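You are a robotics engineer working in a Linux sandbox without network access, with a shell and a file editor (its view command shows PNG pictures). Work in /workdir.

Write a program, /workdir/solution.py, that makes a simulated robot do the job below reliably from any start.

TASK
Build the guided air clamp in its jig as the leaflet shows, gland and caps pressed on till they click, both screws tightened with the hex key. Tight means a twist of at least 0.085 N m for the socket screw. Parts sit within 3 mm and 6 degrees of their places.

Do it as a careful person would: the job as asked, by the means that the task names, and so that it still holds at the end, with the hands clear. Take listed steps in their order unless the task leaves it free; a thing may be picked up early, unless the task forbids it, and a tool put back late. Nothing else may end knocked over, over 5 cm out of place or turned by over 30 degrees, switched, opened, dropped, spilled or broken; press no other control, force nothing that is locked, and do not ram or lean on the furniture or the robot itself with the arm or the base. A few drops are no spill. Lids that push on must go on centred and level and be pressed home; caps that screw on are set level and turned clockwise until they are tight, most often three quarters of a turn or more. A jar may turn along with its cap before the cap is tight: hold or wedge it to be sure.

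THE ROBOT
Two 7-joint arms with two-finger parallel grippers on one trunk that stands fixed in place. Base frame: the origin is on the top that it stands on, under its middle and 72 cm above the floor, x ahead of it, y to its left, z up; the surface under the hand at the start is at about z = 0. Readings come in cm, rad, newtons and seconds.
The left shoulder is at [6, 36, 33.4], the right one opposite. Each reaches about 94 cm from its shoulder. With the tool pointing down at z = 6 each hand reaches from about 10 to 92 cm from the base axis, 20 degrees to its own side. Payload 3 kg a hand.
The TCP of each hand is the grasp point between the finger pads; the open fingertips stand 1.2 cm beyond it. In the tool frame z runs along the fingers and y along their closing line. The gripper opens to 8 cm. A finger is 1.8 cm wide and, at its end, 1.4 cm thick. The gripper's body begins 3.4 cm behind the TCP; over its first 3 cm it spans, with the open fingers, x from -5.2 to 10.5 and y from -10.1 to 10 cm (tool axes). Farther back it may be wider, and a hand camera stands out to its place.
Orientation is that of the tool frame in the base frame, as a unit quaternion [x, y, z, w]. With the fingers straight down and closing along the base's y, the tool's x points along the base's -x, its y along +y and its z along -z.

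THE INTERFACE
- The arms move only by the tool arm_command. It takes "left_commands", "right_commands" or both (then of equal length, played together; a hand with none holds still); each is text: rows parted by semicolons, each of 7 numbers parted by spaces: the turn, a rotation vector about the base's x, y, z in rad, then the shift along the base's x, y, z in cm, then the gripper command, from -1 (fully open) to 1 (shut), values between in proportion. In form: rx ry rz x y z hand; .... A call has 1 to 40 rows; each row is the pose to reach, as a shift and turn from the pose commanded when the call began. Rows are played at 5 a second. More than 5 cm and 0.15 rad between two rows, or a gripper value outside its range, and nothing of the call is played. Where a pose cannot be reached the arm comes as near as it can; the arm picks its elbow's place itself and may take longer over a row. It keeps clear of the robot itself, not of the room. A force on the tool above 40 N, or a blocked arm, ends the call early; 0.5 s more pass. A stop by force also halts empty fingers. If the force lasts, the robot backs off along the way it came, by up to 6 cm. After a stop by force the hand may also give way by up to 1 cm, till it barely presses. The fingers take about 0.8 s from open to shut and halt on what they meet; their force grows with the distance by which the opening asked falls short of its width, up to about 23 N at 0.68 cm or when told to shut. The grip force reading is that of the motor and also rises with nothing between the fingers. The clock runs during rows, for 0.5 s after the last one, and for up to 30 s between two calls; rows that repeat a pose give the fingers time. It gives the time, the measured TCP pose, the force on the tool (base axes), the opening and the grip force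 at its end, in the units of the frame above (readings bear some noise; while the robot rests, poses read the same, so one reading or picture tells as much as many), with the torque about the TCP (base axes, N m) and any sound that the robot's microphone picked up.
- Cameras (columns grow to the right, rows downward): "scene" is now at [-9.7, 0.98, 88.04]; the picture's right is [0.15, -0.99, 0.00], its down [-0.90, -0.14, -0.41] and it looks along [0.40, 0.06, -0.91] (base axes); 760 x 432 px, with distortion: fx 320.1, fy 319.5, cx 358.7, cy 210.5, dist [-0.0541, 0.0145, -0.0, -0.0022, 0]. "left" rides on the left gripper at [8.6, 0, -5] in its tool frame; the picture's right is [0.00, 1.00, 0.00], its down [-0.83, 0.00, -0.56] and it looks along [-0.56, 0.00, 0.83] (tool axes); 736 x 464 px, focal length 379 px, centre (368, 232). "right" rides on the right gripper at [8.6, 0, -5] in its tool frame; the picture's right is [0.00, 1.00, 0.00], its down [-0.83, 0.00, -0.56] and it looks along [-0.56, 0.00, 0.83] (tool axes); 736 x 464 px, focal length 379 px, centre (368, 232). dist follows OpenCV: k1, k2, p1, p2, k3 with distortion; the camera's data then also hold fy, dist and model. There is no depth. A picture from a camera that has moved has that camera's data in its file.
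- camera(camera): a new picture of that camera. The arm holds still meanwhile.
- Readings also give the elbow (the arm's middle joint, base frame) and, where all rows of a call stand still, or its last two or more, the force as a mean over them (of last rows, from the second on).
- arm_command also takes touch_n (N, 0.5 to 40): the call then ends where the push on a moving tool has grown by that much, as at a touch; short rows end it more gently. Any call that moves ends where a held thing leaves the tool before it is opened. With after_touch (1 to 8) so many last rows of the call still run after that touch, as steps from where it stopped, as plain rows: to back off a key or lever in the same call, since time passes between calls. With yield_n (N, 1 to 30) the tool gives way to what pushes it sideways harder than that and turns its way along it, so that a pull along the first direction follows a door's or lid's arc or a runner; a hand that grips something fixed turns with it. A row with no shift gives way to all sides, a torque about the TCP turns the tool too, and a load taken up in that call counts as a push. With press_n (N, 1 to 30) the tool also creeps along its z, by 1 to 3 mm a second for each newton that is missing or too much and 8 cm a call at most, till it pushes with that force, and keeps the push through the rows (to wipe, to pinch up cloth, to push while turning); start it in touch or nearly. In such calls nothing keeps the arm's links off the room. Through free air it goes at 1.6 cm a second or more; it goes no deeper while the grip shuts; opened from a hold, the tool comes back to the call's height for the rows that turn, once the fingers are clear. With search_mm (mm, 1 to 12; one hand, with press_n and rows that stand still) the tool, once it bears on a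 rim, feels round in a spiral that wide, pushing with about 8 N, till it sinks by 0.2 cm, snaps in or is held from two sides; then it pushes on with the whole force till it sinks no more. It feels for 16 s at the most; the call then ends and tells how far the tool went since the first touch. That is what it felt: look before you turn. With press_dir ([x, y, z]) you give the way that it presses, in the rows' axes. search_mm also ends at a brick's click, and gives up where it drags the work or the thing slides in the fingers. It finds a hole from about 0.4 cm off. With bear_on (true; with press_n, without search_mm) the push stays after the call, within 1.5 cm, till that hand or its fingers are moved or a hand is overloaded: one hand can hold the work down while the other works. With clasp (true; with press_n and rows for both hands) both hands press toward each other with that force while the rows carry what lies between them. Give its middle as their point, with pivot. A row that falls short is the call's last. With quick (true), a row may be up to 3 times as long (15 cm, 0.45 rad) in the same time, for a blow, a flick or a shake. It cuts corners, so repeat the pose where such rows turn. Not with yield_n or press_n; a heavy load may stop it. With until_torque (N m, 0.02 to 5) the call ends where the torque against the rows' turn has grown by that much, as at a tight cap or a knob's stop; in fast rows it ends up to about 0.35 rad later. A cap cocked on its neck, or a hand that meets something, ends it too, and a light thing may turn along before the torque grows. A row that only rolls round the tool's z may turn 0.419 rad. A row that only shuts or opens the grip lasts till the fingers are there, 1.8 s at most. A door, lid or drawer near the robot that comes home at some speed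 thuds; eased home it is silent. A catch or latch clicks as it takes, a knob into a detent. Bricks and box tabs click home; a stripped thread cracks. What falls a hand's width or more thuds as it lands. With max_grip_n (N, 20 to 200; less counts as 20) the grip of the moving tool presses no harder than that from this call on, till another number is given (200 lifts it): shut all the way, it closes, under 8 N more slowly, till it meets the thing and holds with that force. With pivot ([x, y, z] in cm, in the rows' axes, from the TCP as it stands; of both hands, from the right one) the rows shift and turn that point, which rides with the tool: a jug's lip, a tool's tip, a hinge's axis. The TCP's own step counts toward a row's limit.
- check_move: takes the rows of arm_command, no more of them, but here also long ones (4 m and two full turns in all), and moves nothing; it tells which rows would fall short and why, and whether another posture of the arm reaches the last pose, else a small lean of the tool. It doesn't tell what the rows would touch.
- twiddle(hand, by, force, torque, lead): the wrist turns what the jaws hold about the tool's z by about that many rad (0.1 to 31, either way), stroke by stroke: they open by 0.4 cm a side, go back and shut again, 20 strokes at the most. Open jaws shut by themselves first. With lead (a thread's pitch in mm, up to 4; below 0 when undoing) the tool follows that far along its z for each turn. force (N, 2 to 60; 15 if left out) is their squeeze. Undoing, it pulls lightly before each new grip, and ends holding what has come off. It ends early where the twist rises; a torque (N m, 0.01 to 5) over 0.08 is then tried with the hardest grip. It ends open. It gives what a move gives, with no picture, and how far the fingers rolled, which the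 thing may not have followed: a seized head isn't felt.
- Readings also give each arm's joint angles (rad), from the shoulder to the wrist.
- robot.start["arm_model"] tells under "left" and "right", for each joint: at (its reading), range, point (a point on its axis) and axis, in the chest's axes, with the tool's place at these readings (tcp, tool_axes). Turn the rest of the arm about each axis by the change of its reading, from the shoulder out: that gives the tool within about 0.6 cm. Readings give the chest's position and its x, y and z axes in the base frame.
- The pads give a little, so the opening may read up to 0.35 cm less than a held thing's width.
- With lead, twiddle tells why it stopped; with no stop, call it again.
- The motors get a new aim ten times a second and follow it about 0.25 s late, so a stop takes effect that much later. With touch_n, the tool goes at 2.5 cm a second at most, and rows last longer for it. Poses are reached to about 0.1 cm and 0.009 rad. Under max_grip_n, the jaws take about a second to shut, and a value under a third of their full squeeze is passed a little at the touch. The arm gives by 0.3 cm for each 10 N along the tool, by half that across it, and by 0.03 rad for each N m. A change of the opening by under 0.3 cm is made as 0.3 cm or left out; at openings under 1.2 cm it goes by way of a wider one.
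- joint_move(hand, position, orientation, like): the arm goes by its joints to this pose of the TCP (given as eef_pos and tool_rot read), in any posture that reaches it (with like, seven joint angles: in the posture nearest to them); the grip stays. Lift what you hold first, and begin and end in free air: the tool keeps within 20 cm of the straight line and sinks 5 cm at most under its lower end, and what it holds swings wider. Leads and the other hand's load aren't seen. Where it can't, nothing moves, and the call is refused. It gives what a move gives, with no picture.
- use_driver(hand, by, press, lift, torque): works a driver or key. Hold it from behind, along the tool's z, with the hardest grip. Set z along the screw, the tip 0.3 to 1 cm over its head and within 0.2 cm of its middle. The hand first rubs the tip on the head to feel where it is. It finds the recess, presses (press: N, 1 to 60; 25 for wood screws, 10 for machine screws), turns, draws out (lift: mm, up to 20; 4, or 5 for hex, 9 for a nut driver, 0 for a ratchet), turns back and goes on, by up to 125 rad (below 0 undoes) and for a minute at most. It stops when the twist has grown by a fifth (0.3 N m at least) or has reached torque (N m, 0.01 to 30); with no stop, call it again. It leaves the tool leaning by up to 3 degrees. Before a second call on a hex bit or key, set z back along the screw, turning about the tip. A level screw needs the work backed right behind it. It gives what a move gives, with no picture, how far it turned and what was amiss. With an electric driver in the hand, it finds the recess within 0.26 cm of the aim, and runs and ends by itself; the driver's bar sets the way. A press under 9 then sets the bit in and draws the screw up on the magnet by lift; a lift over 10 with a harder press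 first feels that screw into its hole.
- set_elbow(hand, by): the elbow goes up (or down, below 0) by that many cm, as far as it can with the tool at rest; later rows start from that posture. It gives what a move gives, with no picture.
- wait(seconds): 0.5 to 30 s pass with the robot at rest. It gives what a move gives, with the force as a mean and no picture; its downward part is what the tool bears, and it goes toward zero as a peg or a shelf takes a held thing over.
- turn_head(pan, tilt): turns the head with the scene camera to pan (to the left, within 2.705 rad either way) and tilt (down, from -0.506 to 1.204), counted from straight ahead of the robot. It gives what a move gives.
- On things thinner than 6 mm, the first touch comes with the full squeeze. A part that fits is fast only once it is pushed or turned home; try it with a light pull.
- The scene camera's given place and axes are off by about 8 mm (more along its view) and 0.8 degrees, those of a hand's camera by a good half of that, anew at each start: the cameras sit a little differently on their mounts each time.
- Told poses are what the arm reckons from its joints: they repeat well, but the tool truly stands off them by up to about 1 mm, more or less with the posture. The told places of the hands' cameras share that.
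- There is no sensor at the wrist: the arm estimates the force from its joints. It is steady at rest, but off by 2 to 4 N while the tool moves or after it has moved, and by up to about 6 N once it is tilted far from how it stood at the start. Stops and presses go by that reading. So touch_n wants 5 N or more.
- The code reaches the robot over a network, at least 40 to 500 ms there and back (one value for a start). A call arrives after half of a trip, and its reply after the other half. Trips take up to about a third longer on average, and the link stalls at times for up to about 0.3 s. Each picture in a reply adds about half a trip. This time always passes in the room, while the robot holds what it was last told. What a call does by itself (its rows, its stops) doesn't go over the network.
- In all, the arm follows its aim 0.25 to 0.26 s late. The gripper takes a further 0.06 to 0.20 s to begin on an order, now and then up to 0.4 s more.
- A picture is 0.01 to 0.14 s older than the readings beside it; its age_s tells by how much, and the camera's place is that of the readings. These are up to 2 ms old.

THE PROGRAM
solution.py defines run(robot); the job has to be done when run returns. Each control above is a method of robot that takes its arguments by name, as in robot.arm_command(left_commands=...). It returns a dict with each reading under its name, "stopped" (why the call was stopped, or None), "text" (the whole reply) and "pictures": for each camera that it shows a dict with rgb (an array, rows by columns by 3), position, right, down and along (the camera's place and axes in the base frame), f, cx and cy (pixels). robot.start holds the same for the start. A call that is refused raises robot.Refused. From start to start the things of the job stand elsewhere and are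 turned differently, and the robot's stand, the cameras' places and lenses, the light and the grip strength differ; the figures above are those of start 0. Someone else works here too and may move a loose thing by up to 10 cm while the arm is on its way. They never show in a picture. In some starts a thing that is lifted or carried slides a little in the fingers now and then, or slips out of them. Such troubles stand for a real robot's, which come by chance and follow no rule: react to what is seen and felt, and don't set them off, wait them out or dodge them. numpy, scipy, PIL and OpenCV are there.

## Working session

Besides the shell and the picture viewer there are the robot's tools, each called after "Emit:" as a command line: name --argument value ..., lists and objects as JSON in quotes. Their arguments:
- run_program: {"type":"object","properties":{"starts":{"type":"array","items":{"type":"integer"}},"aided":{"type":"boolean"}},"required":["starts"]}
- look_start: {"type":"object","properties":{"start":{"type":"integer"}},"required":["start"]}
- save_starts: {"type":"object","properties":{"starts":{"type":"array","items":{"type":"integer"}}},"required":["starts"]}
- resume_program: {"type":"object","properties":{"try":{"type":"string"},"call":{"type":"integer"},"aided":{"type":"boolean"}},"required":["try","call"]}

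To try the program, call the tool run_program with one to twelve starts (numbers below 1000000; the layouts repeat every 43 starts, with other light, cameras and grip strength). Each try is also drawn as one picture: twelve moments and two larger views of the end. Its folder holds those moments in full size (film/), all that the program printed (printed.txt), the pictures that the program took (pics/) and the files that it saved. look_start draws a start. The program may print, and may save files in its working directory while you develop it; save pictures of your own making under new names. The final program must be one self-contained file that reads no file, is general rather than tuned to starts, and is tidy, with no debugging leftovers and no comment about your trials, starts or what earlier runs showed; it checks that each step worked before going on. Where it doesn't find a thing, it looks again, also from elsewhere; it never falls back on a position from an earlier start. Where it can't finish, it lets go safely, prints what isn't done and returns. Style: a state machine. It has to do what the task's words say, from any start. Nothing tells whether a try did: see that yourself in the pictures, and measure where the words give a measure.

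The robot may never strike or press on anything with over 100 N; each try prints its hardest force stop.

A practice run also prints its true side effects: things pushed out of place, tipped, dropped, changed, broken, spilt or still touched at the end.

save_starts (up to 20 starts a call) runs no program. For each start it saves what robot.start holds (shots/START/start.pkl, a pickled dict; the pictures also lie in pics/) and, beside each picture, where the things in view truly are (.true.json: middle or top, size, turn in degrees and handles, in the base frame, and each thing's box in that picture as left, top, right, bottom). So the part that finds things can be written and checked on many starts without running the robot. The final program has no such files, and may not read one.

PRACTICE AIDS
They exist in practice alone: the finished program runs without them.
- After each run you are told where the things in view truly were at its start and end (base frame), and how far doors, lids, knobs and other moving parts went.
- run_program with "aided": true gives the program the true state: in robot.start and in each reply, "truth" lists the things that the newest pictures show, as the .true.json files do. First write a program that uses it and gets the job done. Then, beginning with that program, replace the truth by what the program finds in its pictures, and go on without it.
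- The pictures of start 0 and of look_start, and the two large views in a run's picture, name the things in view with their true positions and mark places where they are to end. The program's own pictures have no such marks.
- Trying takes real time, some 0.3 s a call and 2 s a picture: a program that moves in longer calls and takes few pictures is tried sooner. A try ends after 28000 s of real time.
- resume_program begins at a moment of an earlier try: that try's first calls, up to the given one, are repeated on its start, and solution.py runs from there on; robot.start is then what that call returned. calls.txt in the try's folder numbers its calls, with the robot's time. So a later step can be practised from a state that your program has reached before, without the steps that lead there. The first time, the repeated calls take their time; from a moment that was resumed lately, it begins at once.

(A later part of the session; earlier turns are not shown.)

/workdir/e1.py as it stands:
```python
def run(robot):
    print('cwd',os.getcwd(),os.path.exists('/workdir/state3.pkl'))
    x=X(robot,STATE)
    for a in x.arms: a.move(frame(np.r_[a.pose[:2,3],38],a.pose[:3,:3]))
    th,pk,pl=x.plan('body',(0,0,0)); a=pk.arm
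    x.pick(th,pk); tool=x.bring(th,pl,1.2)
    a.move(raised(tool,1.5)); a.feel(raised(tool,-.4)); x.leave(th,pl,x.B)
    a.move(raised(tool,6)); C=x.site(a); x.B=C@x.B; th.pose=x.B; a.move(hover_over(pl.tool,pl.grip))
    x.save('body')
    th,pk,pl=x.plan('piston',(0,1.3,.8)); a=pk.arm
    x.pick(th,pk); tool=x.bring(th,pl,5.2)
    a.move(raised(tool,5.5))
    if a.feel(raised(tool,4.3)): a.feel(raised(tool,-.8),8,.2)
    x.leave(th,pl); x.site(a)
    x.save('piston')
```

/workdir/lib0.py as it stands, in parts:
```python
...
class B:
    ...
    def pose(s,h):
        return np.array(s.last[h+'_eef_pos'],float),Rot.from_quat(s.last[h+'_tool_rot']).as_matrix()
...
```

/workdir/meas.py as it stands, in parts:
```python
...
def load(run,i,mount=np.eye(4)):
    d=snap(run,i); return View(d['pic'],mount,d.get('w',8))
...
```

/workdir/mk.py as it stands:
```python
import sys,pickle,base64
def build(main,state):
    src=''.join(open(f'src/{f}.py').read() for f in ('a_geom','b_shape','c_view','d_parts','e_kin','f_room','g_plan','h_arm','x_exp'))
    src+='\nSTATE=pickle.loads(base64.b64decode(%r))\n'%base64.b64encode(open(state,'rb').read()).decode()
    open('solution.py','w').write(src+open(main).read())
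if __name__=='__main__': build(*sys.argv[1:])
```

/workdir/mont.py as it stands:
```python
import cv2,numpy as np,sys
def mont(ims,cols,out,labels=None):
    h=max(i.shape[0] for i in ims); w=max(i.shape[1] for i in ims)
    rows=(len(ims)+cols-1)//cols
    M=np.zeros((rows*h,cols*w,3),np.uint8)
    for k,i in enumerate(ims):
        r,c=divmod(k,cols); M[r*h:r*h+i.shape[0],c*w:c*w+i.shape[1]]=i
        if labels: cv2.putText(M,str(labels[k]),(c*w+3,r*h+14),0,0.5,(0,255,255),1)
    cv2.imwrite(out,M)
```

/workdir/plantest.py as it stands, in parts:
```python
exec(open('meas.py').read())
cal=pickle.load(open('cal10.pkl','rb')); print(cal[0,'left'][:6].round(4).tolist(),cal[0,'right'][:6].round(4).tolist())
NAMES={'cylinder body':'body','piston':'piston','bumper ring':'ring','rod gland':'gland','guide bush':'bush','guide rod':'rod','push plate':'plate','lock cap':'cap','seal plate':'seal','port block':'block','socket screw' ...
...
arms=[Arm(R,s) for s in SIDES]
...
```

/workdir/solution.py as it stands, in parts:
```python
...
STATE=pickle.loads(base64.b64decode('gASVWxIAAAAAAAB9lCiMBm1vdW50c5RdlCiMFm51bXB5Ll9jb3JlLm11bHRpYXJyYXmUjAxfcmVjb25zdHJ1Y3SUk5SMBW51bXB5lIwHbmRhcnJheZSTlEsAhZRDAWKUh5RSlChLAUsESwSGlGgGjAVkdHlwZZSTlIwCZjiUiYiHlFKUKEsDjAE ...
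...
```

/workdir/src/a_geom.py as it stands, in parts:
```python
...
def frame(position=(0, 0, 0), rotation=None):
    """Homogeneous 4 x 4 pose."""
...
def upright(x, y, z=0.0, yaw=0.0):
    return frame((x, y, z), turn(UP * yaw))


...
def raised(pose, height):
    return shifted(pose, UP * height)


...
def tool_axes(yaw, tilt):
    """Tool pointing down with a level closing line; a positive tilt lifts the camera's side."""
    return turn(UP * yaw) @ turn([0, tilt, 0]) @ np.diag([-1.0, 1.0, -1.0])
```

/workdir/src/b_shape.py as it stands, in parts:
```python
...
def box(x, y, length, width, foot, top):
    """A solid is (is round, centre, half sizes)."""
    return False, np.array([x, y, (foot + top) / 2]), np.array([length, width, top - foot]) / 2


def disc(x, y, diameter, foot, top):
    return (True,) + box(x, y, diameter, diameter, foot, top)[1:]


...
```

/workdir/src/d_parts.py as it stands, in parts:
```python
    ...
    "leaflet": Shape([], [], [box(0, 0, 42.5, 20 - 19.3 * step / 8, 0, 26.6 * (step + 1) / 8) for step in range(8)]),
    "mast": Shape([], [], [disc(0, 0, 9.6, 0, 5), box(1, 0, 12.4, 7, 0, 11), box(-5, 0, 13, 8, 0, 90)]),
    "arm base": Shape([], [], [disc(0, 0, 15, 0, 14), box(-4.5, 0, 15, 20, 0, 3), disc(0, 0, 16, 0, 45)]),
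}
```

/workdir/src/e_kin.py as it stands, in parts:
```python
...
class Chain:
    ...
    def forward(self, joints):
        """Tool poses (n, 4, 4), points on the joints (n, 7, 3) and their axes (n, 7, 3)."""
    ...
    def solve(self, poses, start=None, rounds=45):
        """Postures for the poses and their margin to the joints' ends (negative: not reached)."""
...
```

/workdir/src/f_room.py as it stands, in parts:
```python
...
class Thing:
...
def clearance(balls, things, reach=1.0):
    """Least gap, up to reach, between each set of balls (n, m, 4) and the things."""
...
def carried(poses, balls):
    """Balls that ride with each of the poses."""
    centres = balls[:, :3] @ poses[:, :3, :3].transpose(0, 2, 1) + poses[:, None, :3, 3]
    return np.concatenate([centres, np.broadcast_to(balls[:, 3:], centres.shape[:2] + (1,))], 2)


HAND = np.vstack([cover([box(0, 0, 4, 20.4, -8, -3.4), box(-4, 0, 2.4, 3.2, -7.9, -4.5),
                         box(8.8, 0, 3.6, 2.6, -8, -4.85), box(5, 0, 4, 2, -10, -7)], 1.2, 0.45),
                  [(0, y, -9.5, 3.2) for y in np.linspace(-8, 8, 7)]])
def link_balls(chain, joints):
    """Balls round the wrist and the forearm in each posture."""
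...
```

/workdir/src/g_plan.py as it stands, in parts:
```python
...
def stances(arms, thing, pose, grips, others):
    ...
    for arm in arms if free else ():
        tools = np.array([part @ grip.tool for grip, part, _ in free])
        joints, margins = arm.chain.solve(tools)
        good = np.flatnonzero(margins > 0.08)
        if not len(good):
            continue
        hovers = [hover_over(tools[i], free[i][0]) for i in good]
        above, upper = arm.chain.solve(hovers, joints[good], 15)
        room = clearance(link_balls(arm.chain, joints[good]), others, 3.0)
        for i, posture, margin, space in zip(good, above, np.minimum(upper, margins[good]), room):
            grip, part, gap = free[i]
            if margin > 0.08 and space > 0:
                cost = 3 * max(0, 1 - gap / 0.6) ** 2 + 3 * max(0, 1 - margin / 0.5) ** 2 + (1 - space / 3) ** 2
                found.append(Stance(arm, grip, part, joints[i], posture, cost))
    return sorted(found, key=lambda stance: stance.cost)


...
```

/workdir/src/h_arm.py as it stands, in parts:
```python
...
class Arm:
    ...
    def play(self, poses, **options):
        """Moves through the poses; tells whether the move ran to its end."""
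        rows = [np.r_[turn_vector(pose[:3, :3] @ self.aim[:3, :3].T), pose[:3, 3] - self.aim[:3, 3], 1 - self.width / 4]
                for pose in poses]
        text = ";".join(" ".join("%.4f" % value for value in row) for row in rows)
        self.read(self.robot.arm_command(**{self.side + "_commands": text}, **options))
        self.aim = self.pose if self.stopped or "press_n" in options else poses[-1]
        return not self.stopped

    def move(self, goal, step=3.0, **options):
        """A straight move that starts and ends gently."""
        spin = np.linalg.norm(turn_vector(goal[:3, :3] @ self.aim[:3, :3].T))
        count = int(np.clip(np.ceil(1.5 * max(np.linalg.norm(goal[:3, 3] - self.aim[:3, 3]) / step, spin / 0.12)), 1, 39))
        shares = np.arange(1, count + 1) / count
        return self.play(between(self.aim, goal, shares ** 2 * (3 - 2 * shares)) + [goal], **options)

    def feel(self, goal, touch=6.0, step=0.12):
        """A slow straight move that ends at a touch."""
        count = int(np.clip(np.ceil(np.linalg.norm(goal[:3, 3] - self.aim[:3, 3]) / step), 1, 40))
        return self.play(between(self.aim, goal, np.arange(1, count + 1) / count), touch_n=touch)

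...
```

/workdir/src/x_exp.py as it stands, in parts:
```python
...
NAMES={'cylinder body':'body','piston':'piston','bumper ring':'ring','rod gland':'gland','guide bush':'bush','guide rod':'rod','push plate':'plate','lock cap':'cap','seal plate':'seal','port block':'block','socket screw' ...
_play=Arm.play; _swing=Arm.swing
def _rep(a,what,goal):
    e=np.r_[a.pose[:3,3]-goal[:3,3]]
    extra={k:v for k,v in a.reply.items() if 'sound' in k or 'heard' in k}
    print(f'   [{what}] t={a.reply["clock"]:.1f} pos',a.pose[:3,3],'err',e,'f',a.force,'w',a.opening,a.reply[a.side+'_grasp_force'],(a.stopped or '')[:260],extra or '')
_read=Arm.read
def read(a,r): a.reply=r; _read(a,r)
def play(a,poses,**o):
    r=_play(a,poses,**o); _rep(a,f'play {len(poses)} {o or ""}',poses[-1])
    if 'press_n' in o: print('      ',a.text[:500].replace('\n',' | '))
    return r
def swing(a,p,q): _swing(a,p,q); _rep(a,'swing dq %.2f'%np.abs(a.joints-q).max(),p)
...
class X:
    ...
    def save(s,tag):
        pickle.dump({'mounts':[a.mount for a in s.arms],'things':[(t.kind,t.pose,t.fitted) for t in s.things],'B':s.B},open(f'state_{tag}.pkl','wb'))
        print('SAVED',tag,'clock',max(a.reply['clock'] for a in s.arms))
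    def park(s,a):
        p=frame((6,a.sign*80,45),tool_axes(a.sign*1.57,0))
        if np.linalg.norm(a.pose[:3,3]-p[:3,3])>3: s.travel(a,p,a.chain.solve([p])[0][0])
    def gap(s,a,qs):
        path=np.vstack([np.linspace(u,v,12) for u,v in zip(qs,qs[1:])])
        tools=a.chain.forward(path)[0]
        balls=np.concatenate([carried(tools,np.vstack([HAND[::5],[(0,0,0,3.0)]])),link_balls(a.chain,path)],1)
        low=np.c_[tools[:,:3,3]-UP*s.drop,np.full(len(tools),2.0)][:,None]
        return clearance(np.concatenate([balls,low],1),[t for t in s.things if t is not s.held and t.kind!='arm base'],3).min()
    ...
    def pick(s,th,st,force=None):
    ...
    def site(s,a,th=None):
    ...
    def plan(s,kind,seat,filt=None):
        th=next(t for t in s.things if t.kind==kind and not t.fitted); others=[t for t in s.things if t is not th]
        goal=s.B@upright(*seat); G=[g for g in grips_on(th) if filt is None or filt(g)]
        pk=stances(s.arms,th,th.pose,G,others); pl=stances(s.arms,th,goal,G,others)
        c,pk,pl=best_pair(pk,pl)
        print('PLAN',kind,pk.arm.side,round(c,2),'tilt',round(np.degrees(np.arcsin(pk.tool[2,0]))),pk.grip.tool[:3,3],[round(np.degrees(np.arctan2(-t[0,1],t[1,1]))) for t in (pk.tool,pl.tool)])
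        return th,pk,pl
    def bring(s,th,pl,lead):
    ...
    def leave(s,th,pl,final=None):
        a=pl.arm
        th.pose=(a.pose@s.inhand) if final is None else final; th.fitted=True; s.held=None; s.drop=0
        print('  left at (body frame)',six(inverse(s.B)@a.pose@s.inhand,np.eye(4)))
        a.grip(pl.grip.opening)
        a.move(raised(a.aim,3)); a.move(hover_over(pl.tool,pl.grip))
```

```bash
cd /workdir; cat runs/012_start3/log.txt
```

```text
0 [24. 28. 23.] maxdq 3.4 j7 dev 10 sink 0.0 [ 4.  2. 10.] REFUSED it found no way there; nothing moved
1 [25. 24. 24.] maxdq 1.1 j1 dev 8 sink 0.0 [ 4.  5. 10.] REFUSED it found no way there; nothing moved
2 [35.  5. 24.] maxdq 1.0 j7 dev 3 sink 0.0 [12. 20.  9.] ok dt 6.4 dq 0.12 
3 [31. 25. 26.] maxdq 2.6 j7 dev 6 sink 5.2 [12. 11.  9.] ok dt 4.3 dq 0.06 
4 [32. 21. 23.] maxdq 2.6 j7 dev 5 sink 5.2 [ 9. 11. 12.] ok dt 4.4 dq 0.01 
5 [ 20. -16.  26.] maxdq 0.9 j4 dev 2 sink 0.0 [ 1. 12.  1.] ok dt 2.3 dq 0.04 
6 [17.  1. 27.] maxdq 1.8 j7 dev 4 sink 1.6 [ 1. 20.  1.] ok dt 3.2 dq 0.06 
7 [32. -2. 27.] maxdq 1.2 j7 dev 1 sink 0.0 [ 5. 19.  2.] ok dt 2.6 dq 0.10 
8 [22.  5. 23.] maxdq 1.9 j7 dev 1 sink 0.0 [ 4. 16.  5.] ok dt 3.4 dq 0.07 
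9 [16. -6. 25.] maxdq 2.0 j7 dev 0 sink 0.0 [ 2. 16.  2.] ok dt 3.5 dq 0.04 
10 [30. 25. 26.] maxdq 1.7 j7 dev 2 sink 0.0 [2. 8. 2.] ok dt 3.1 dq 0.07 
11 [21.  7. 28.] maxdq 2.2 j7 dev 3 sink 0.6 [ 2.  7. 11.] ok dt 3.7 dq 0.15 
12 [35.  9. 28.] maxdq 0.2 j6 dev 1 sink 0.1 [ 2.  7. 11.] ok dt 1.2 dq 0.02 
13 [ 36. -11.  27.] maxdq 0.8 j4 dev 2 sink 0.0 [12. 19.  2.] ok dt 2.1 dq 0.02 
14 [41. -4. 24.] maxdq 2.1 j7 dev 0 sink 0.0 [17. 20.  2.] ok dt 3.7 dq 0.04 
15 [35. -7. 26.] maxdq 2.9 j7 dev 0 sink 0.0 [17. 20.  4.] ok dt 4.7 dq 0.03 
16 [34. -1. 23.] maxdq 3.2 j7 dev 0 sink 0.0 [15. 20.  4.] ok dt 5.1 dq 0.06 
17 [36. 11. 24.] maxdq 1.1 j7 dev 1 sink 0.0 [12. 20.  6.] ok dt 2.4 dq 0.05 
18 [25. -6. 25.] maxdq 2.2 j7 dev 1 sink 0.0 [ 8. 20.  0.] ok dt 3.7 dq 0.02 
19 [29. -5. 27.] maxdq 3.1 j7 dev 0 sink 0.0 [ 8. 20.  0.] ok dt 5.0 dq 0.07 
20 [34.  9. 24.] maxdq 0.9 j7 dev 1 sink 0.1 [11. 20.  9.] ok dt 2.0 dq 0.02 
21 [ 34. -12.  23.] maxdq 2.0 j7 dev 2 sink 0.0 [11. 20.  1.] ok dt 3.6 dq 0.02 
22 [36. 14. 27.] maxdq 0.8 j7 dev 2 sink 0.0 [13. 20.  1.] ok dt 2.2 dq 0.04 
23 [ 20. -11.  23.] maxdq 1.6 j7 dev 2 sink 0.0 [ 4. 20.  1.] ok dt 3.0 dq 0.03 
24 [16. -5. 24.] maxdq 0.6 j7 dev 0 sink 0.0 [ 0. 20.  0.] ok dt 1.8 dq 0.04 
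25 [36. 21. 27.] maxdq 1.7 j4 dev 5 sink 0.0 [-1. 11.  0.] ok dt 3.6 dq 0.01 
26 [40. -7. 27.] maxdq 2.9 j7 dev 5 sink 0.0 [13. 13.  6.] ok dt 4.7 dq 0.02 
27 [20.  6. 25.] maxdq 3.9 j7 dev 2 sink 0.0 [ 6. 16.  6.] ok dt 6.1 dq 0.05 
28 [29. 33. 25.] maxdq 2.0 j7 dev 2 sink 0.0 [6. 4. 7.] ok dt 3.4 dq 0.05 
29 [40. 12. 26.] maxdq 1.7 j7 dev 1 sink 0.0 [ 7.  5. 13.] ok dt 3.2 dq 0.05 
30 [37. 18. 23.] maxdq 2.0 j7 dev 0 sink 0.0 [ 8.  7. 13.] ok dt 3.6 dq 0.01 
31 [17. 11. 23.] maxdq 2.8 j7 dev 4 sink 0.4 [0. 6. 4.] ok dt 4.6 dq 0.10 
32 [27. -6. 26.] maxdq 4.6 j7 dev 1 sink 0.0 [-0. 11.  0.] ok dt 7.0 dq 0.03 
33 [ 37. -27.  27.] maxdq 2.1 j7 dev 1 sink 0.6 [ 8. 20.  0.] ok dt 3.6 dq 0.01 
34 [ 32. -20.  25.] maxdq 1.5 j7 dev 3 sink 0.7 [18. 20.  1.] ok dt 2.9 dq 0.01 
35 [23. 14. 23.] maxdq 1.1 j7 dev 4 sink 0.0 [ 6. 11.  1.] ok dt 2.3 dq 0.10 
36 [ 25. -22.  28.] maxdq 2.0 j7 dev 1 sink 0.0 [ 6. 11.  2.] ok dt 3.6 dq 0.02 
37 [23. 31. 27.] maxdq 1.4 j7 dev 7 sink 0.0 [3. 0. 2.] REFUSED it found no way there; nothing moved
38 [26. 12. 24.] maxdq 1.3 j7 dev 3 sink 0.0 [ 6. 14.  2.] ok dt 2.7 dq 0.10 
39 [ 41. -19.  26.] maxdq 1.3 j7 dev 4 sink 0.0 [ 6. 14.  4.] ok dt 2.6 dq 0.02 
40 [32. -1. 24.] maxdq 2.6 j7 dev 1 sink 0.0 [13. 20.  4.] ok dt 4.4 dq 0.04 
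41 [20. -3. 25.] maxdq 0.4 j1 dev 1 sink 0.1 [ 2. 17.  5.] ok dt 1.4 dq 0.00 
42 [29. 27. 23.] maxdq 2.0 j7 dev 1 sink 0.0 [2. 6. 5.] REFUSED it found no way there; nothing moved
43 [29. -2. 28.] maxdq 0.8 j7 dev 0 sink 0.0 [ 2. 17.  4.] ok dt 2.0 dq 0.01 
44 [23.  6. 28.] maxdq 0.8 j7 dev 0 sink 0.0 [ 6. 16.  4.] ok dt 1.9 dq 0.01 
45 [34. -4. 24.] maxdq 0.3 j1 dev 1 sink 0.0 [ 6. 16.  3.] ok dt 1.5 dq 0.01 
46 [ 36. -12.  26.] maxdq 1.3 j7 dev 1 sink 0.4 [13. 20.  3.] ok dt 2.6 dq 0.00 
47 [39. 29. 23.] maxdq 2.4 j7 dev 1 sink 0.0 [12. 15.  6.] ok dt 4.1 dq 0.02 
48 [39. -3. 24.] maxdq 4.1 j7 dev 3 sink 0.0 [13. 15.  6.] ok dt 6.3 dq 0.06 
49 [23. 27. 23.] maxdq 3.1 j7 dev 5 sink 0.0 [9. 5. 6.] ok dt 5.0 dq 0.01 
50 [40. 27. 23.] maxdq 1.4 j7 dev 1 sink 0.9 [ 9.  5. 20.] ok dt 2.7 dq 0.02 
51 [28. 28. 26.] maxdq 2.2 j7 dev 2 sink 0.0 [ 8.  6. 15.] REFUSED it found no way there; nothing moved
52 [26. 27. 23.] maxdq 2.1 j7 dev 3 sink 0.6 [ 7.  5. 15.] REFUSED it found no way there; nothing moved
53 [25.  9. 25.] maxdq 1.8 j7 dev 4 sink 0.0 [10.  8.  8.] ok dt 4.0 dq 0.01 
54 [22.  9. 26.] maxdq 3.8 j7 dev 1 sink 0.1 [ 4. 12.  6.] ok dt 5.9 dq 0.05 
55 [40. 33. 28.] maxdq 1.0 j4 dev 2 sink 0.0 [3. 8. 6.] ok dt 2.4 dq 0.01 
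56 [29. 21. 25.] maxdq 1.6 j7 dev 1 sink 0.0 [ 7.  8. 14.] ok dt 2.9 dq 0.06 
57 [39. 19. 23.] maxdq 2.4 j7 dev 0 sink 0.0 [ 8.  9. 14.] ok dt 4.1 dq 0.03 
58 [31. -7. 23.] maxdq 2.4 j7 dev 2 sink 0.0 [11. 16.  3.] ok dt 4.1 dq 0.02 
59 [25. 27. 24.] maxdq 4.2 j7 dev 4 sink 0.0 [11.  8.  3.] ok dt 6.5 dq 0.03 
60 [19. 17. 25.] maxdq 1.3 j7 dev 1 sink 0.5 [ 1.  3. 11.] ok dt 2.6 dq 0.12 
61 [28. -6. 27.] maxdq 0.8 j7 dev 2 sink 0.0 [2. 5. 2.] ok dt 1.8 dq 0.01 
62 [41. 18. 27.] maxdq 0.9 j4 dev 2 sink 0.0 [ 6. 18.  2.] ok dt 2.4 dq 0.01 
63 [42. -5. 25.] maxdq 2.0 j7 dev 8 sink 0.0 [12. 18.  1.] ok dt 3.4 dq 0.08 
64 [30.  3. 22.] maxdq 1.2 j3 dev 3 sink 0.0 [ 9. 20.  1.] ok dt 2.8 dq 0.00 
65 [ 17. -17.  24.] maxdq 2.6 j7 dev 4 sink 1.3 [ 9. 20.  0.] ok dt 4.4 dq 0.03 
66 [19.  9. 25.] maxdq 1.0 j7 dev 1 sink 0.0 [ 6. 15.  0.] ok dt 2.2 dq 0.05 
67 [41. -6. 24.] maxdq 4.3 j7 dev 2 sink 0.0 [ 6. 15.  3.] ok dt 6.7 dq 0.05 
68 [ 36. -15.  27.] maxdq 2.4 j7 dev 0 sink 0.0 [18. 20.  2.] ok dt 4.0 dq 0.01 
69 [31. 23. 28.] maxdq 1.9 j7 dev 6 sink 0.0 [8. 9. 2.] ok dt 3.4 dq 0.03 
```

```bash
cd /workdir; cat > t.py <<'EOF'
src=open('plantest.py').read().split("if __name__")[0]; exec(src)
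log=pickle.load(open('runs/012_start3/log.pkl','rb'))
L,R=arms
p=frame((6,80,45),tool_axes(1.57,0)); qp=L.chain.solve([p])[0]; print(qp); print(L.chain.forward(qp)[1][0])
S=np.array([6,36,33.4])
rows=[]
for k,(q0,q,p,res) in enumerate(log):
    t,P,A=R.chain.forward(q); P=P[0]; t=t[0]
    def seg(a,b): 
        u=np.linspace(a,b,30); v=np.linspace((6,36,0),S,10); return np.linalg.norm(u[:,None]-v[None],axis=2).min()
    top=t[:3,3]-20.7*t[:3,2]
    rows.append((seg(P[3],P[5]),seg(P[5],top),seg(top,t[:3,3]-10*t[:3,2]),seg(t[:3,3],t[:3,3]-10*t[:3,2]),clearance(carried(t[None],HAND),[Thing('arm base',upright(6,36))],30)[0]+8,k,res[:7]))
for r in sorted(rows,key=lambda r:min(r[:2]))[:18]: print(np.round(r[:5],1),r[5:])
EOF
python t.py
```

```text
[-0.1123, -0.1159, 0.1139, 0.0029, 0.0028, -0.0005] [-0.1108, -0.2129, 0.1322, 0.0049, -0.0049, 0.0063]
[[-1.571 -0.38  -0.     2.166 -0.     1.356 -0.001]]
[[ 5.99  35.98  33.42 ]
 [ 5.99  35.98  33.42 ]
 [ 5.984 24.257 62.773]
 [ 5.985 31.922 65.826]
 [ 5.998 71.193 65.702]
 [ 5.998 71.193 65.702]
 [ 6.001 79.992 55.   ]]
[24.3 22.5 17.7 17.4 11.6] (37, 'REFUSED')
[29.6 23.2 21.4 21.5 15.9] (60, 'ok dt 2')
[28.3 23.3 21.3 21.3 12.3] (1, 'REFUSED')
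[27.6 23.9 20.6 19.8  9.2] (0, 'REFUSED')
[31.6 24.8 24.8 27.4 22.2] (11, 'ok dt 3')
[28.5 25.2 23.8 23.9 13.9] (42, 'REFUSED')
[29.8 26.1 26.1 29.2 23.8] (55, 'ok dt 2')
[27.6 27.5 24.5 23.5 15.1] (28, 'ok dt 3')
[28.9 27.9 27.9 31.1 22.9] (30, 'ok dt 3')
[29.2 28.5 23.  19.  12.8] (49, 'ok dt 5')
[32.  29.4 27.2 27.2 16.7] (56, 'ok dt 2')
[30.3 30.  25.5 22.2 13.3] (52, 'REFUSED')
[30.4 30.7 32.2 33.1 22.8] (50, 'ok dt 2')
[37.6 31.1 30.2 30.4 21.9] (38, 'ok dt 2')
[36.9 31.6 28.3 27.9 17. ] (69, 'ok dt 3')
[31.9 31.7 26.5 23.7 14.3] (51, 'REFUSED')
[34.  32.3 30.5 30.4 22.5] (4, 'ok dt 4')
[33.7 33.4 28.6 26.2 17. ] (10, 'ok dt 3')
```

```bash
cd /workdir; ls runs/012_start3/film; python -c "
import cv2,glob
from mont import mont
ims=[cv2.resize(cv2.imread(sorted(glob.glob(f'runs/{r}/film/*'))[6]),(640,400)) for r in ('012_start3','010_start0','010_start13','010_start25')]
mont(ims,2,'v/a.png')"
```

```text
00_0s.png
01_21s.png
02_34s.png
03_57s.png
04_68s.png
05_84s.png
06_102s.png
07_123s.png
08_141s.png
09_171s.png
10_196s.png
11_230s.png
```

View /workdir/v/a.png

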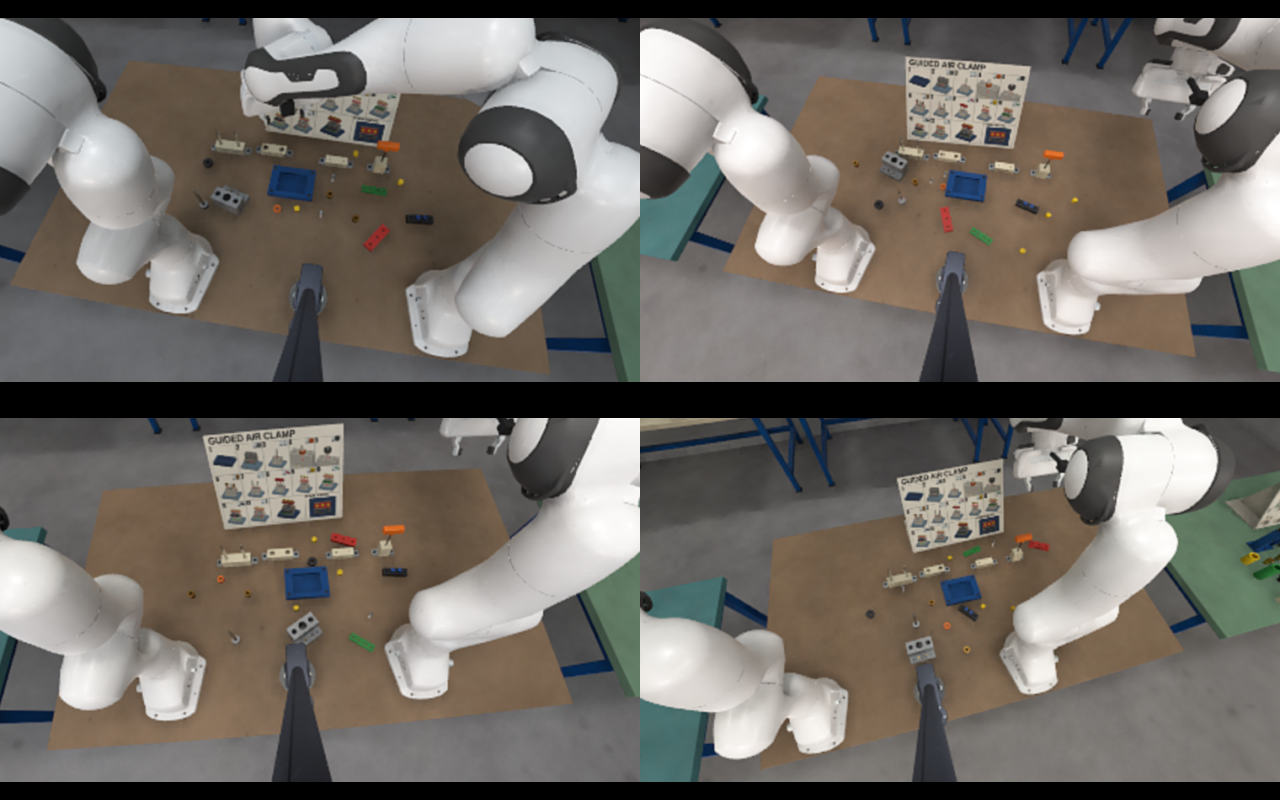

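```bash
cd /workdir; python - <<'EOF'
s=open('src/x_exp.py').read()
s=s.replace("p=frame((6,a.sign*80,45),tool_axes(a.sign*1.57,0))","p=frame((-26,a.sign*76,46),tool_axes(a.sign*2.25,0))")
open('src/x_exp.py','w').write(s)
EOF
cat > e2.py <<'EOF'
def run(robot):
    Arm.play=_play; Arm.swing=_swing
    x=X(robot,STATE); rng=np.random.default_rng(2)
    for a in x.arms: a.move(frame(np.r_[a.pose[:2,3],38],a.pose[:3,:3]))
    L,R=x.arms; log=[]
    for a,o in ((R,L),(L,R)):
      x.park(o)
      for k in range(45):
        while True:
            b=rng.uniform(-1.6,.5); r=rng.uniform(13,30)
            p=frame((6+r*np.cos(b),36+r*np.sin(b),21),tool_axes(rng.uniform(-3.14,3.14),rng.uniform(-.3,.9)))
            low=raised(p,-19)
            q2,m2=a.chain.solve([low]); q,m=a.chain.solve([p],q2,20)
            if min(m[0],m2[0])>.1 and clearance(np.concatenate([link_balls(a.chain,q),carried(p[None],HAND)],1),x.things[16:20],3)[0]>0: break
        q=q[0]; q0=a.joints; cm=None
        if x.gap(a,[q0,q])<0: 
            h=frame((40,a.sign*0+25,36),tool_axes(0,0)); a.swing(h,a.chain.solve([h])[0][0])
        try:
            a.swing(p,q); res='ok dq %.2f %s'%(np.abs(a.joints-q).max(),a.stopped or '')
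            c=robot.check_move(**{a.side+'_commands':';'.join('0 0 0 0 0 %.1f -1'%z for z in (-5,-10,-15,-19))}); cm=c['text']
        except robot.Refused as e: res='REFUSED '+str(e)[:40]
        log.append((a.side,q0,q,p,res,cm))
    pickle.dump(log,open('log.pkl','wb'))
EOF
python mk.py e2.py state3.pkl
```

```text
(no output)
```

Emit:
run_program --starts '[3]' --aided true

```text
start 3: the program ran to its end; ended at 285 s after 184 calls; force stops 0; side effects: none; picture: runs/013_start3/film.png
truly, at the start (base frame, cm): cylinder body middle [25.2, 27.3, 3.0], turned 74.0 degrees; piston middle [22.5, 35.6, 5.2], turned -83.0 degrees; bumper ring middle [24.8, 13.1, 0.5], turned 130.0 degrees; guide bush middle [31.4, -2.2, 1.3], turned -174.0 degrees; guide rod middle [44.0, 35.5, 5.6], turned -90.0 degrees; guide bush middle [24.8, -10.8, 1.3], turned -71.0 degrees; guide rod middle [44.0, 29.5, 5.6], turned -90.0 degrees; push plate middle [20.1, -17.6, 0.6], turned -37.0 degrees; seal plate middle [35.7, -16.0, 0.4], turned 89.0 degrees; port block middle [27.7, -30.2, 1.5], turned -85.0 degrees; rod gland middle [37.0, 38.4, 0.9], turned 90.0 degrees; lock cap middle [25.7, 7.2, 0.8], turned -84.0 degrees; lock cap middle [39.7, -24.2, 0.8], turned -76.0 degrees; lock cap middle [48.4, -9.2, 0.8], turned -153.0 degrees; socket screw middle [37.1, -2.6, 1.9], turned 169.0 degrees; socket screw middle [24.4, -0.3, 1.9], turned 112.0 degrees
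truly, at the end (base frame, cm): cylinder body middle [25.2, 27.3, 3.0], turned 74.0 degrees; piston middle [22.5, 35.6, 5.2], turned -83.0 degrees; guide bush middle [24.8, -10.8, 1.3], turned -71.0 degrees; guide rod middle [44.0, 29.5, 5.6], turned -90.0 degrees; push plate middle [20.1, -17.6, 0.6], turned -37.0 degrees; seal plate middle [35.7, -16.0, 0.4], turned 89.0 degrees; port block middle [27.7, -30.2, 1.5], turned -85.0 degrees; lock cap middle [39.7, -24.2, 0.8], turned -76.0 degrees; tee handle hex key middle [44.0, -17.0, 7.5], turned -90.0 degrees
```

```bash
cd /workdir; cat > t.py <<'EOF'
src=open('plantest.py').read().split("if __name__")[0]; exec(src)
log=pickle.load(open('runs/013_start3/log.pkl','rb'))
L,R=arms
S=np.array([6,36,33.4])
for a in (R,L):
  rows=[]
  for k,(side,q0,q,p,res,cm) in enumerate(log):
    if side!=a.side: continue
    hb=carried(p[None],HAND)[0]; lb=link_balls(a.chain,q[None])[0]
    rows.append((np.linalg.norm(hb[:,:3]-S,axis=1).min(),(np.linalg.norm(lb[:,:3]-S,axis=1)-lb[:,3]).min(),(np.hypot(*(lb[:5,:2]-S[:2]).T)-lb[:5,3]).min(),np.hypot(*(p[:2,3]-S[:2])),q[3],res[:12],(cm or '')[:130].replace('\n',' ')))
  for r in sorted(rows,key=lambda r:min(r[:2]))[:32]: print(np.round(r[:5],1),*r[5:])
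  print()
EOF
python t.py
```

```text
[-0.1123, -0.1159, 0.1139, 0.0029, 0.0028, -0.0005] [-0.1108, -0.2129, 0.1322, 0.0049, -0.0049, 0.0063]
[ 9.9 13.8 12.9 19.2  2.2] ok dq 0.01  right hand would fall short: row 2, 3, 4 (row 2: the arm would meet the robot's body; short by 0.8 cm and 0.0 rad; no clear postur
[10.4 17.6 15.7 15.1  1.9] ok dq 0.01  every row is in reach
[11.4 10.7  9.4 20.8  1.3] REFUSED it f 
[13.7 11.2 10.3 18.5  1.8] REFUSED it f 
[11.2 13.1 10.4 17.1  1.7] ok dq 0.02  every row is in reach
[11.8 12.3 12.3 21.4  2.2] ok dq 0.06  every row is in reach
[13.7 11.8 10.7 23.5  1.5] ok dq 0.01  every row is in reach
[19.4 12.  10.1 25.4  1. ] ok dq 0.01  every row is in reach
[12.1 18.  15.9 18.3  1.7] ok dq 0.01  every row is in reach
[15.5 12.8 10.5 25.5  1. ] ok dq 0.07  every row is in reach
[19.3 12.9 10.9 23.7  1.2] ok dq 0.07  every row is in reach
[13.  19.4 17.7 16.5  1. ] ok dq 0.00  every row is in reach
[17.2 13.  11.4 23.1  1.7] ok dq 0.04  every row is in reach
[13.9 18.1 16.6 17.4  2.1] ok dq 0.07  every row is in reach
[14.5 18.1 16.9 24.2  2.3] ok dq 0.03  every row is in reach
[14.6 16.4 13.8 23.   1.4] ok dq 0.00  every row is in reach
[20.3 14.6 13.3 26.7  1.8] ok dq 0.00  every row is in reach
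[15.8 15.1 12.8 25.4  1.4] ok dq 0.07  every row is in reach
[15.8 15.1 13.6 26.   1.7] ok dq 0.00  every row is in reach
[15.3 19.4 19.4 20.3  2.3] ok dq 0.16  every row is in reach
[15.7 16.5 16.4 25.5  2.3] ok dq 0.16  every row is in reach
[16.1 15.7 15.7 26.3  2.2] ok dq 0.04  every row is in reach
[17.7 15.9 14.4 27.4  1.5] ok dq 0.01  every row is in reach
[21.4 15.9 14.1 28.   1.1] ok dq 0.02  every row is in reach
[16.4 18.9 17.5 25.   2. ] ok dq 0.01  every row is in reach
[19.3 16.6 15.2 26.3  2.2] ok dq 0.09  every row is in reach
[19.4 16.6 14.7 29.3  0.8] ok dq 0.01  every row is in reach
[19.2 16.9 14.7 27.4  1.1] ok dq 0.02  every row is in reach
[17.3 22.4 20.6 24.4  2. ] ok dq 0.02  every row is in reach
[17.3 17.4 16.6 27.2  1.8] ok dq 0.01  every row is in reach
[19.2 17.3 15.5 26.1  1.7] ok dq 0.07  every row is in reach
[17.6 18.7 18.6 27.3  2.2] ok dq 0.10  every row is in reach

[20.9 12.4 13.7 29.7  2.9] ok dq 0.01  every row is in reach
[22.1 13.9 19.9 28.3  2.8] ok dq 0.00  every row is in reach
[20.4 14.2 20.7 24.8  2.8] ok dq 0.02  every row is in reach
[23.1 14.3 20.5 30.   2.8] ok dq 0.03  every row is in reach
[17.1 14.5 21.5 20.7  2.8] ok dq 0.02  every row is in reach
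[21.  14.6 21.7 27.8  2.8] ok dq 0.01  every row is in reach
[18.7 14.6 21.3 23.8  2.8] ok dq 0.04  every row is in reach
[20.3 14.8 22.  24.1  2.7] ok dq 0.04  every row is in reach
[21.5 14.9 21.5 29.   2.7] ok dq 0.01  every row is in reach
[19.2 15.  21.7 25.3  2.7] ok dq 0.01  every row is in reach
[20.5 15.2 22.2 26.5  2.7] ok dq 0.01  every row is in reach
[18.4 15.2 22.4 23.4  2.7] ok dq 0.00  every row is in reach
[24.1 15.3 22.3 29.5  2.7] ok dq 0.00  every row is in reach
[21.6 15.4 22.4 27.8  2.7] ok dq 0.02  every row is in reach
[23.1 15.4 22.8 29.   2.7] ok dq 0.00  every row is in reach
[18.1 15.4 23.  21.8  2.7] ok dq 0.01  every row is in reach
[19.3 15.4 22.7 24.5  2.7] ok dq 0.00  every row is in reach
[21.4 15.7 22.9 27.5  2.7] ok dq 0.04  every row is in reach
[19.8 15.8 23.2 25.4  2.7] ok dq 0.01  every row is in reach
[22.9 15.8 23.  27.5  2.7] ok dq 0.01  every row is in reach
[18.7 16.1 24.  22.4  2.7] ok dq 0.01  every row is in reach
[23.5 16.1 23.7 29.4  2.7] ok dq 0.01  every row is in reach
[18.6 16.1 24.2 22.   2.7] ok dq 0.00  every row is in reach
[23.  16.3 24.  29.   2.7] ok dq 0.00  every row is in reach
[20.  16.4 24.4 24.6  2.7] ok dq 0.02  every row is in reach
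[19.9 16.7 25.  23.8  2.7] ok dq 0.01  every row is in reach
[22.1 16.7 24.7 28.2  2.7] ok dq 0.02  every row is in reach
[23.2 16.8 24.3 27.8  2.6] ok dq 0.01  every row is in reach
[20.8 16.8 25.2 25.4  2.6] ok dq 0.00  every row is in reach
[23.2 16.9 24.9 27.8  2.6] ok dq 0.05  left hand would fall short: row 4 (row 4: the arm would meet the robot's body; short by 0.6 cm and 0.0 rad; no clear posture reach
[22.4 16.9 24.9 28.7  2.6] ok dq 0.01  every row is in reach
[24.4 16.9 25.  29.9  2.6] ok dq 0.03  every row is in reach
```

```bash
cd /workdir; python - <<'EOF'
s=open('src/g_plan.py').read()
s=s.replace('''        room = clearance(link_balls(arm.chain, joints[good]), others, 3.0)
''','''        room = clearance(link_balls(arm.chain, joints[good]), others, 3.0)
        raised_links = link_balls(arm.chain, above)
        shoulder = np.linalg.norm(raised_links[..., :3] - arm.chain.base * (1, -1, 1), axis=2) - raised_links[..., 3]
        room = np.minimum(room, shoulder.min(1) - 11.5)
''')
open('src/g_plan.py','w').write(s)
s=open('src/x_exp.py').read()
s=s.replace('''    print(f'   [{what}]''','''    print(file=LOG,flush=True,*(f'   [{what}]''').replace('''[:260],extra or '')''','''[:260],extra or ''))''')
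s=s.replace("_play=Arm.play;","LOG=open('log.txt','w')\nimport builtins\ndef print(*a,file=None,flush=True): builtins.print(*a,file=LOG,flush=True)\n_play=Arm.play;")
open('src/x_exp.py','w').write(s)
s=open('plantest.py').read()
s=s.replace("; print(cal[0,'left'][:6].round(4).tolist(),cal[0,'right'][:6].round(4).tolist())","")
open('plantest.py','w').write(s)
st=__import__('pickle').load(open('state3.pkl','rb'))
exec(open('meas.py').read())
st['things']+=[('key',upright(44,-17,.4,-np.pi/2),False),('leaflet',upright(62.4,1.5,0,np.radians(-91)),False)]
pickle.dump(st,open('state3.pkl','wb'))
EOF
cat >> e1.py <<'EOF'
    th,pk,pl=x.plan('ring',(0,1.3,6.1)); a=pk.arm
    x.pick(th,pk,.35); tool=x.bring(th,pl,5.2)
    a.move(raised(tool,5.5))
    if a.feel(raised(tool,4.0)): a.feel(raised(tool,0),8,.2)
    x.leave(th,pl,x.B@upright(0,1.3,2.1)); x.site(a)
    x.save('ring')
    th,pk,pl=x.plan('gland',(0,1.3,5.1)); a=pk.arm
    x.pick(th,pk); tool=x.bring(th,pl,6.2)
    a.move(raised(tool,6.5))
    if a.feel(raised(tool,5.0)): a.feel(raised(tool,-.3),8,.2)
    a.play([a.aim]*10,press_n=28,press_dir=[0,0,-1])
    x.leave(th,pl); x.site(a)
    x.save('gland')
EOF
python mk.py e1.py state3.pkl
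```

```text
(no output)
```

Emit:
run_program --starts '[3]' --aided true

```text
start 3: the program crashed; ended at 43 s after 23 calls; force stops 0; side effects: none; picture: runs/014_start3/film.png
truly, at the start (base frame, cm): cylinder body middle [25.2, 27.3, 3.0], turned 74.0 degrees; piston middle [22.5, 35.6, 5.2], turned -83.0 degrees; bumper ring middle [24.8, 13.1, 0.5], turned 130.0 degrees; guide bush middle [31.4, -2.2, 1.3], turned -174.0 degrees; guide rod middle [44.0, 35.5, 5.6], turned -90.0 degrees; guide bush middle [24.8, -10.8, 1.3], turned -71.0 degrees; guide rod middle [44.0, 29.5, 5.6], turned -90.0 degrees; push plate middle [20.1, -17.6, 0.6], turned -37.0 degrees; seal plate middle [35.7, -16.0, 0.4], turned 89.0 degrees; port block middle [27.7, -30.2, 1.5], turned -85.0 degrees; rod gland middle [37.0, 38.4, 0.9], turned 90.0 degrees; lock cap middle [25.7, 7.2, 0.8], turned -84.0 degrees; lock cap middle [39.7, -24.2, 0.8], turned -76.0 degrees; lock cap middle [48.4, -9.2, 0.8], turned -153.0 degrees; socket screw middle [37.1, -2.6, 1.9], turned 169.0 degrees; socket screw middle [24.4, -0.3, 1.9], turned 112.0 degrees
truly, at the end (base frame, cm): cylinder body middle [25.2, 27.3, 3.0], turned 74.0 degrees; piston middle [22.5, 35.6, 5.2], turned -83.0 degrees; bumper ring middle [24.8, 13.1, 0.5], turned 130.0 degrees; guide bush middle [31.4, -2.2, 1.3], turned -174.0 degrees; guide rod middle [44.0, 35.5, 5.6], turned -90.0 degrees; guide bush middle [24.8, -10.8, 1.3], turned -71.0 degrees; push plate middle [20.1, -17.6, 0.6], turned -37.0 degrees; seal plate middle [35.7, -16.0, 0.4], turned 89.0 degrees; port block middle [27.7, -30.2, 1.5], turned -85.0 degrees; rod gland middle [37.0, 38.4, 0.9], turned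 90.0 degrees; lock cap middle [25.7, 7.2, 0.8], turned -84.0 degrees; lock cap middle [39.7, -24.2, 0.8], turned -76.0 degrees; lock cap middle [48.4, -9.2, 0.8], turned -153.0 degrees; socket screw middle [37.1, -2.6, 1.9], turned 169.0 degrees; socket screw middle [24.4, -0.3, 1.9], turned 112.0 degrees; tee handle hex key middle [44.0, -17.0, 7.5], turned -90.0 degrees
Traceback (most recent call last):
  File "solution.py", line 778, in run
    x.pick(th,pk); tool=x.bring(th,pl,5.2)
    ~~~~~~^^^^^^^
  File "solution.py", line 711, in pick
    s.travel(a,hover_over(st.tool,g),st.above)
    ~~~~~~~~^^^^^^^^^^^^^^^^^^^^^^^^^^^^^^^^^^
  File "solution.py", line 696, in travel
    a.swing(pose,q)
    ~~~~~~~^^^^^^^^
  File "solution.py", line 655, in swing
    def swing(a,p,q): _swing(a,p,q); _rep(a,'swing dq %.2f'%np.abs(a.joints-q).max(),p)
                      ~~~~~~^^^^^^^
  File "solution.py", line 631, in swing
    self.read(self.robot.joint_move(hand=self.side, position=pose[:3, 3].tolist(), like=joints.tolist(),
              ~~~~~~~~~~~~~~~~~~~~~^^^^^^^^^^^^^^^^^^^^^^^^^^^^^^^^^^^^^^^^^^^^^^^^^^^^^^^^^^^^^^^^^^^^^
Refused: it found no way there; nothing moved
```

```bash
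cd /workdir; cut -c1-330 runs/014_start3/log.txt
```

```text
cwd /workdir/runs/014_start3 True
   [play 8 ] t=2.2 pos [62.82 23.7  37.97] err [-0.05 -0.04 -0.03] f [-1.9  1.3 -0.8] w 8.0 0.1  
   [play 3 ] t=3.4 pos [ 51.   -23.38  38.03] err [0.   0.01 0.03] f [-0.3 -0.7 -1.3] w 8.0 0.1  
PLAN body right 0.79 tilt 30 [-0.     1.3    5.189] [-106, 90]
   [swing dq 0.10] t=9.2 pos [-25.95  76.03  45.99] err [ 0.05  0.03 -0.01] f [-1.4  1.1  0.2] w 8.0 0.0  
   [swing dq 0.02] t=14.6 pos [23.96 27.65 23.17] err [ 0.01  -0.008 -0.019] f [ 0.1 -0.5 -2.5] w 8.0 0.0  
   [play 9 ] t=16.6 pos [23.91 27.66 10.78] err [-0.04   0.002  2.291] f [ 0.6  1.6 -1.8] w 4.9 0.1  
  locate body [ 0.018 -0.061 -0.003  0.009] 0.88 395
   [play 3 {'touch_n': 8}] t=17.6 pos [23.92 27.66 10.8 ] err [-0.045  0.074  4.814] f [ 0.7  1.6 -1.8] w 4.9 0.0  
   [play 4 {'touch_n': 8}] t=18.6 pos [23.92 27.66 10.79] err [-0.045  0.074  5.604] f [ 0.7  1.6 -1.8] w 4.9 0.1  
   [play 3 ] t=20.4 pos [23.92 27.66 10.79] err [-0.045  0.074  5.604] f [ 0.7  1.6 -1.9] w 0.0 33.1  
   [play 11 ] t=23.3 pos [23.96 27.63 28.74] err [-0.005  0.044  5.551] f [-0.2  0.1 -0.7] w 0.0 32.3  
  inhand body [ 0.029  0.002 -0.004 -0.001  0.023  0.   ] 0.13 318
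   [swing dq 0.03] t=28.0 pos [35.02 10.   23.14] err [ 0.02   0.    -0.049] f [0.8 0.  0.1] w 0.0 32.9  
   [play 6 ] t=29.8 pos [34.94  9.99 13.81] err [-0.025  0.025  0.035] f [ 0.5 -0.7 -0.4] w 0.0 32.7  
  inhand body [ 0.095  0.026 -0.122 -0.005  0.019 -0.004] 0.24 326
  site [-0.033 -0.078  0.011 -0.     0.     0.001] 0.99 199
   [play 2 ] t=31.0 pos [34.97  9.87 12.96] err [ 0.01  -0.047  0.026] f [1.8 0.4 0.3] w 0.0 32.5  
   [play 16 {'touch_n': 6.0}] t=34.9 pos [34.98  9.93 11.03] err [ 0.02   0.013 -0.004] f [ 1.3 -0.6  0.1] w 0.0 32.8  
  left at (body frame) [ 0.115 -0.02  -0.392 -0.001 -0.005  0.002]
   [play 3 ] t=36.5 pos [34.97  9.94 11.04] err [0.01  0.023 0.006] f [ 1.3 -0.6  0.1] w 4.9 0.0  
   [play 3 ] t=37.7 pos [34.94  9.92 14.05] err [-0.02   0.003  0.016] f [ 2.2 -1.  -1.4] w 4.9 0.1  
   [play 6 ] t=39.5 pos [34.99 10.03 23.18] err [-0.01   0.03  -0.009] f [ 1.  -0.6 -1.1] w 4.9 0.0  
   [play 4 ] t=40.9 pos [34.94  9.92 17.47] err [-0.02   0.003  0.036] f [ 1.2 -0.5 -0.9] w 4.9 0.0  
  site [ 0.049 -0.215 -0.005 -0.    -0.     0.002] 0.2 390
   [play 4 ] t=42.5 pos [34.98 10.   23.19] err [-0.02   0.     0.001] f [ 1.7  0.4 -0.6] w 4.9 0.0  
SAVED body clock 42.5
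PLAN piston right 0.22 tilt 30 [0.    0.    7.889] [-23, -15]
```

```bash
cd /workdir; cat > t.py <<'EOF'
src=open('plantest.py').read().split("if __name__")[0]; exec(src)
L,R=arms
S=np.array([6,36,33.4])
def rep(p,a=R):
    q,m=a.chain.solve([p]); hb=carried(p[None],HAND)[0]; lb=link_balls(a.chain,q)[0]
    i=np.hypot(*(hb[:,:2]-S[:2]).T).argmin()
    print(q[0],'hand to axis',hb[i,:3],np.hypot(*(hb[i,:2]-S[:2])).round(1),'links->shoulder',(np.linalg.norm(lb[:,:3]-S,axis=1)-lb[:,3]).round(1),'axis',(np.hypot(*(lb[:,:2]-S[:2]).T)-lb[:,3]).round(1)); print(a.chain.forward(q)[1][0][[3,5]])
rep(frame((23.95,27.66,10.8),tool_axes(np.radians(-106),np.radians(30))))
rep(frame((22.5,35.6,26),tool_axes(np.radians(-23),np.radians(30))))
log=pickle.load(open('runs/013_start3/log.pkl','rb'))
for side,q0,q,p,res,cm in log:
    if cm and 'short' in cm:
        print(side,p[:3,3],cm[:400]); rep(raised(p,-15),arms[side=='right'])
EOF
python t.py
```

```text
[ 1.301  0.577 -0.006  2.118 -0.006 -0.077 -3.13 ] hand to axis [14.154 30.502 14.744] 9.8 links->shoulder [18.2 16.5 17.2 22.7 19.7 27.3 23.  29.  37. ] axis [16.2 13.3 16.8 21.3 18.1 26.1 22.9 28.5 34.7]
[[ 12.476 -12.741  55.391]
 [ 19.078  10.354  24.32 ]]
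[1.224 0.645 0.007 1.368 0.571 1.16  1.39 ] hand to axis [15.774 37.043 35.5  ] 9.8 links->shoulder [18.3 17.3 21.7 19.4 17.  23.8 20.3 27.  35.5] axis [17.6 16.9 19.5 17.  12.3 22.7 17.2 23.5 31.7]
[[ 14.633 -11.926  53.706]
 [ 27.377  24.119  44.718]]
right [16.992 20.246 21.   ] right hand would fall short: row 2, 3, 4 (row 2: the arm would meet the robot's body; short by 0.8 cm and 0.0 rad; no clear posture reaches the last pose from here; it does with the tool turned by [0.192, 0.175, 0.035] rad about the base axes)
[ 1.4    0.511 -0.026  2.194 -0.224  0.328  0.835] hand to axis [11.122 28.72   9.652] 8.9 links->shoulder [17.3 22.6 13.9 21.6 21.1 24.2 22.8 29.5 38. ] axis [13.6 18.5 12.9 20.5 19.8 23.4 22.8 28.7 35.3]
[[ 10.063 -13.731  56.943]
 [ 15.007   9.462  25.638]]
left [10.037  8.501 21.   ] left hand would fall short: row 4 (row 4: the arm would meet the robot's body; short by 0.6 cm and 0.0 rad; no clear posture reaches the last pose from here; it does with the tool turned by [-0.14, 0.14, 0.175] rad about the base axes)
[1.264 0.226 0.006 2.655 0.374 0.947 0.147] hand to axis [ 7.549 12.895 16.587] 23.2 links->shoulder [33.5 36.  34.3 26.  25.1 29.  18.2 16.7 19.2] axis [30.2 32.  32.7 25.5 24.4 28.6 18.  14.1 10.6]
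[[10.525 21.542 62.361]
 [15.775  4.485 27.379]]
```

```bash
cd /workdir; python - <<'EOF'
s=open('src/d_parts.py').read()
s=s.replace('''[disc(0, 0, 15, 0, 14), box(-4.5, 0, 15, 20, 0, 3), disc(0, 0, 16, 0, 45)]''','''[disc(0, 0, 20.4, 0, 45), box(-4.5, 0, 18, 23, 0, 4)]''')
s=s.replace('''[disc(0, 0, 9.6, 0, 5), box(1, 0, 12.4, 7, 0, 11), box(-5, 0, 13, 8, 0, 90)]''','''[disc(0, 0, 12, 0, 6), box(1, 0, 14.4, 9, 0, 12), box(-5, 0, 13, 8, 0, 90)]''')
open('src/d_parts.py','w').write(s)
s=open('src/h_arm.py').read()
s=s.replace('''        self.aim = self.pose if self.stopped or "press_n" in options else poses[-1]
        return not self.stopped
''','''        arrived = not self.stopped and np.linalg.norm(self.pose[:3, 3] - poses[-1][:3, 3]) < 0.45
        self.aim = poses[-1] if arrived and "press_n" not in options else self.pose
        return arrived
''')
open('src/h_arm.py','w').write(s)
EOF
python mk.py e1.py state3.pkl
```

```text
(no output)
```

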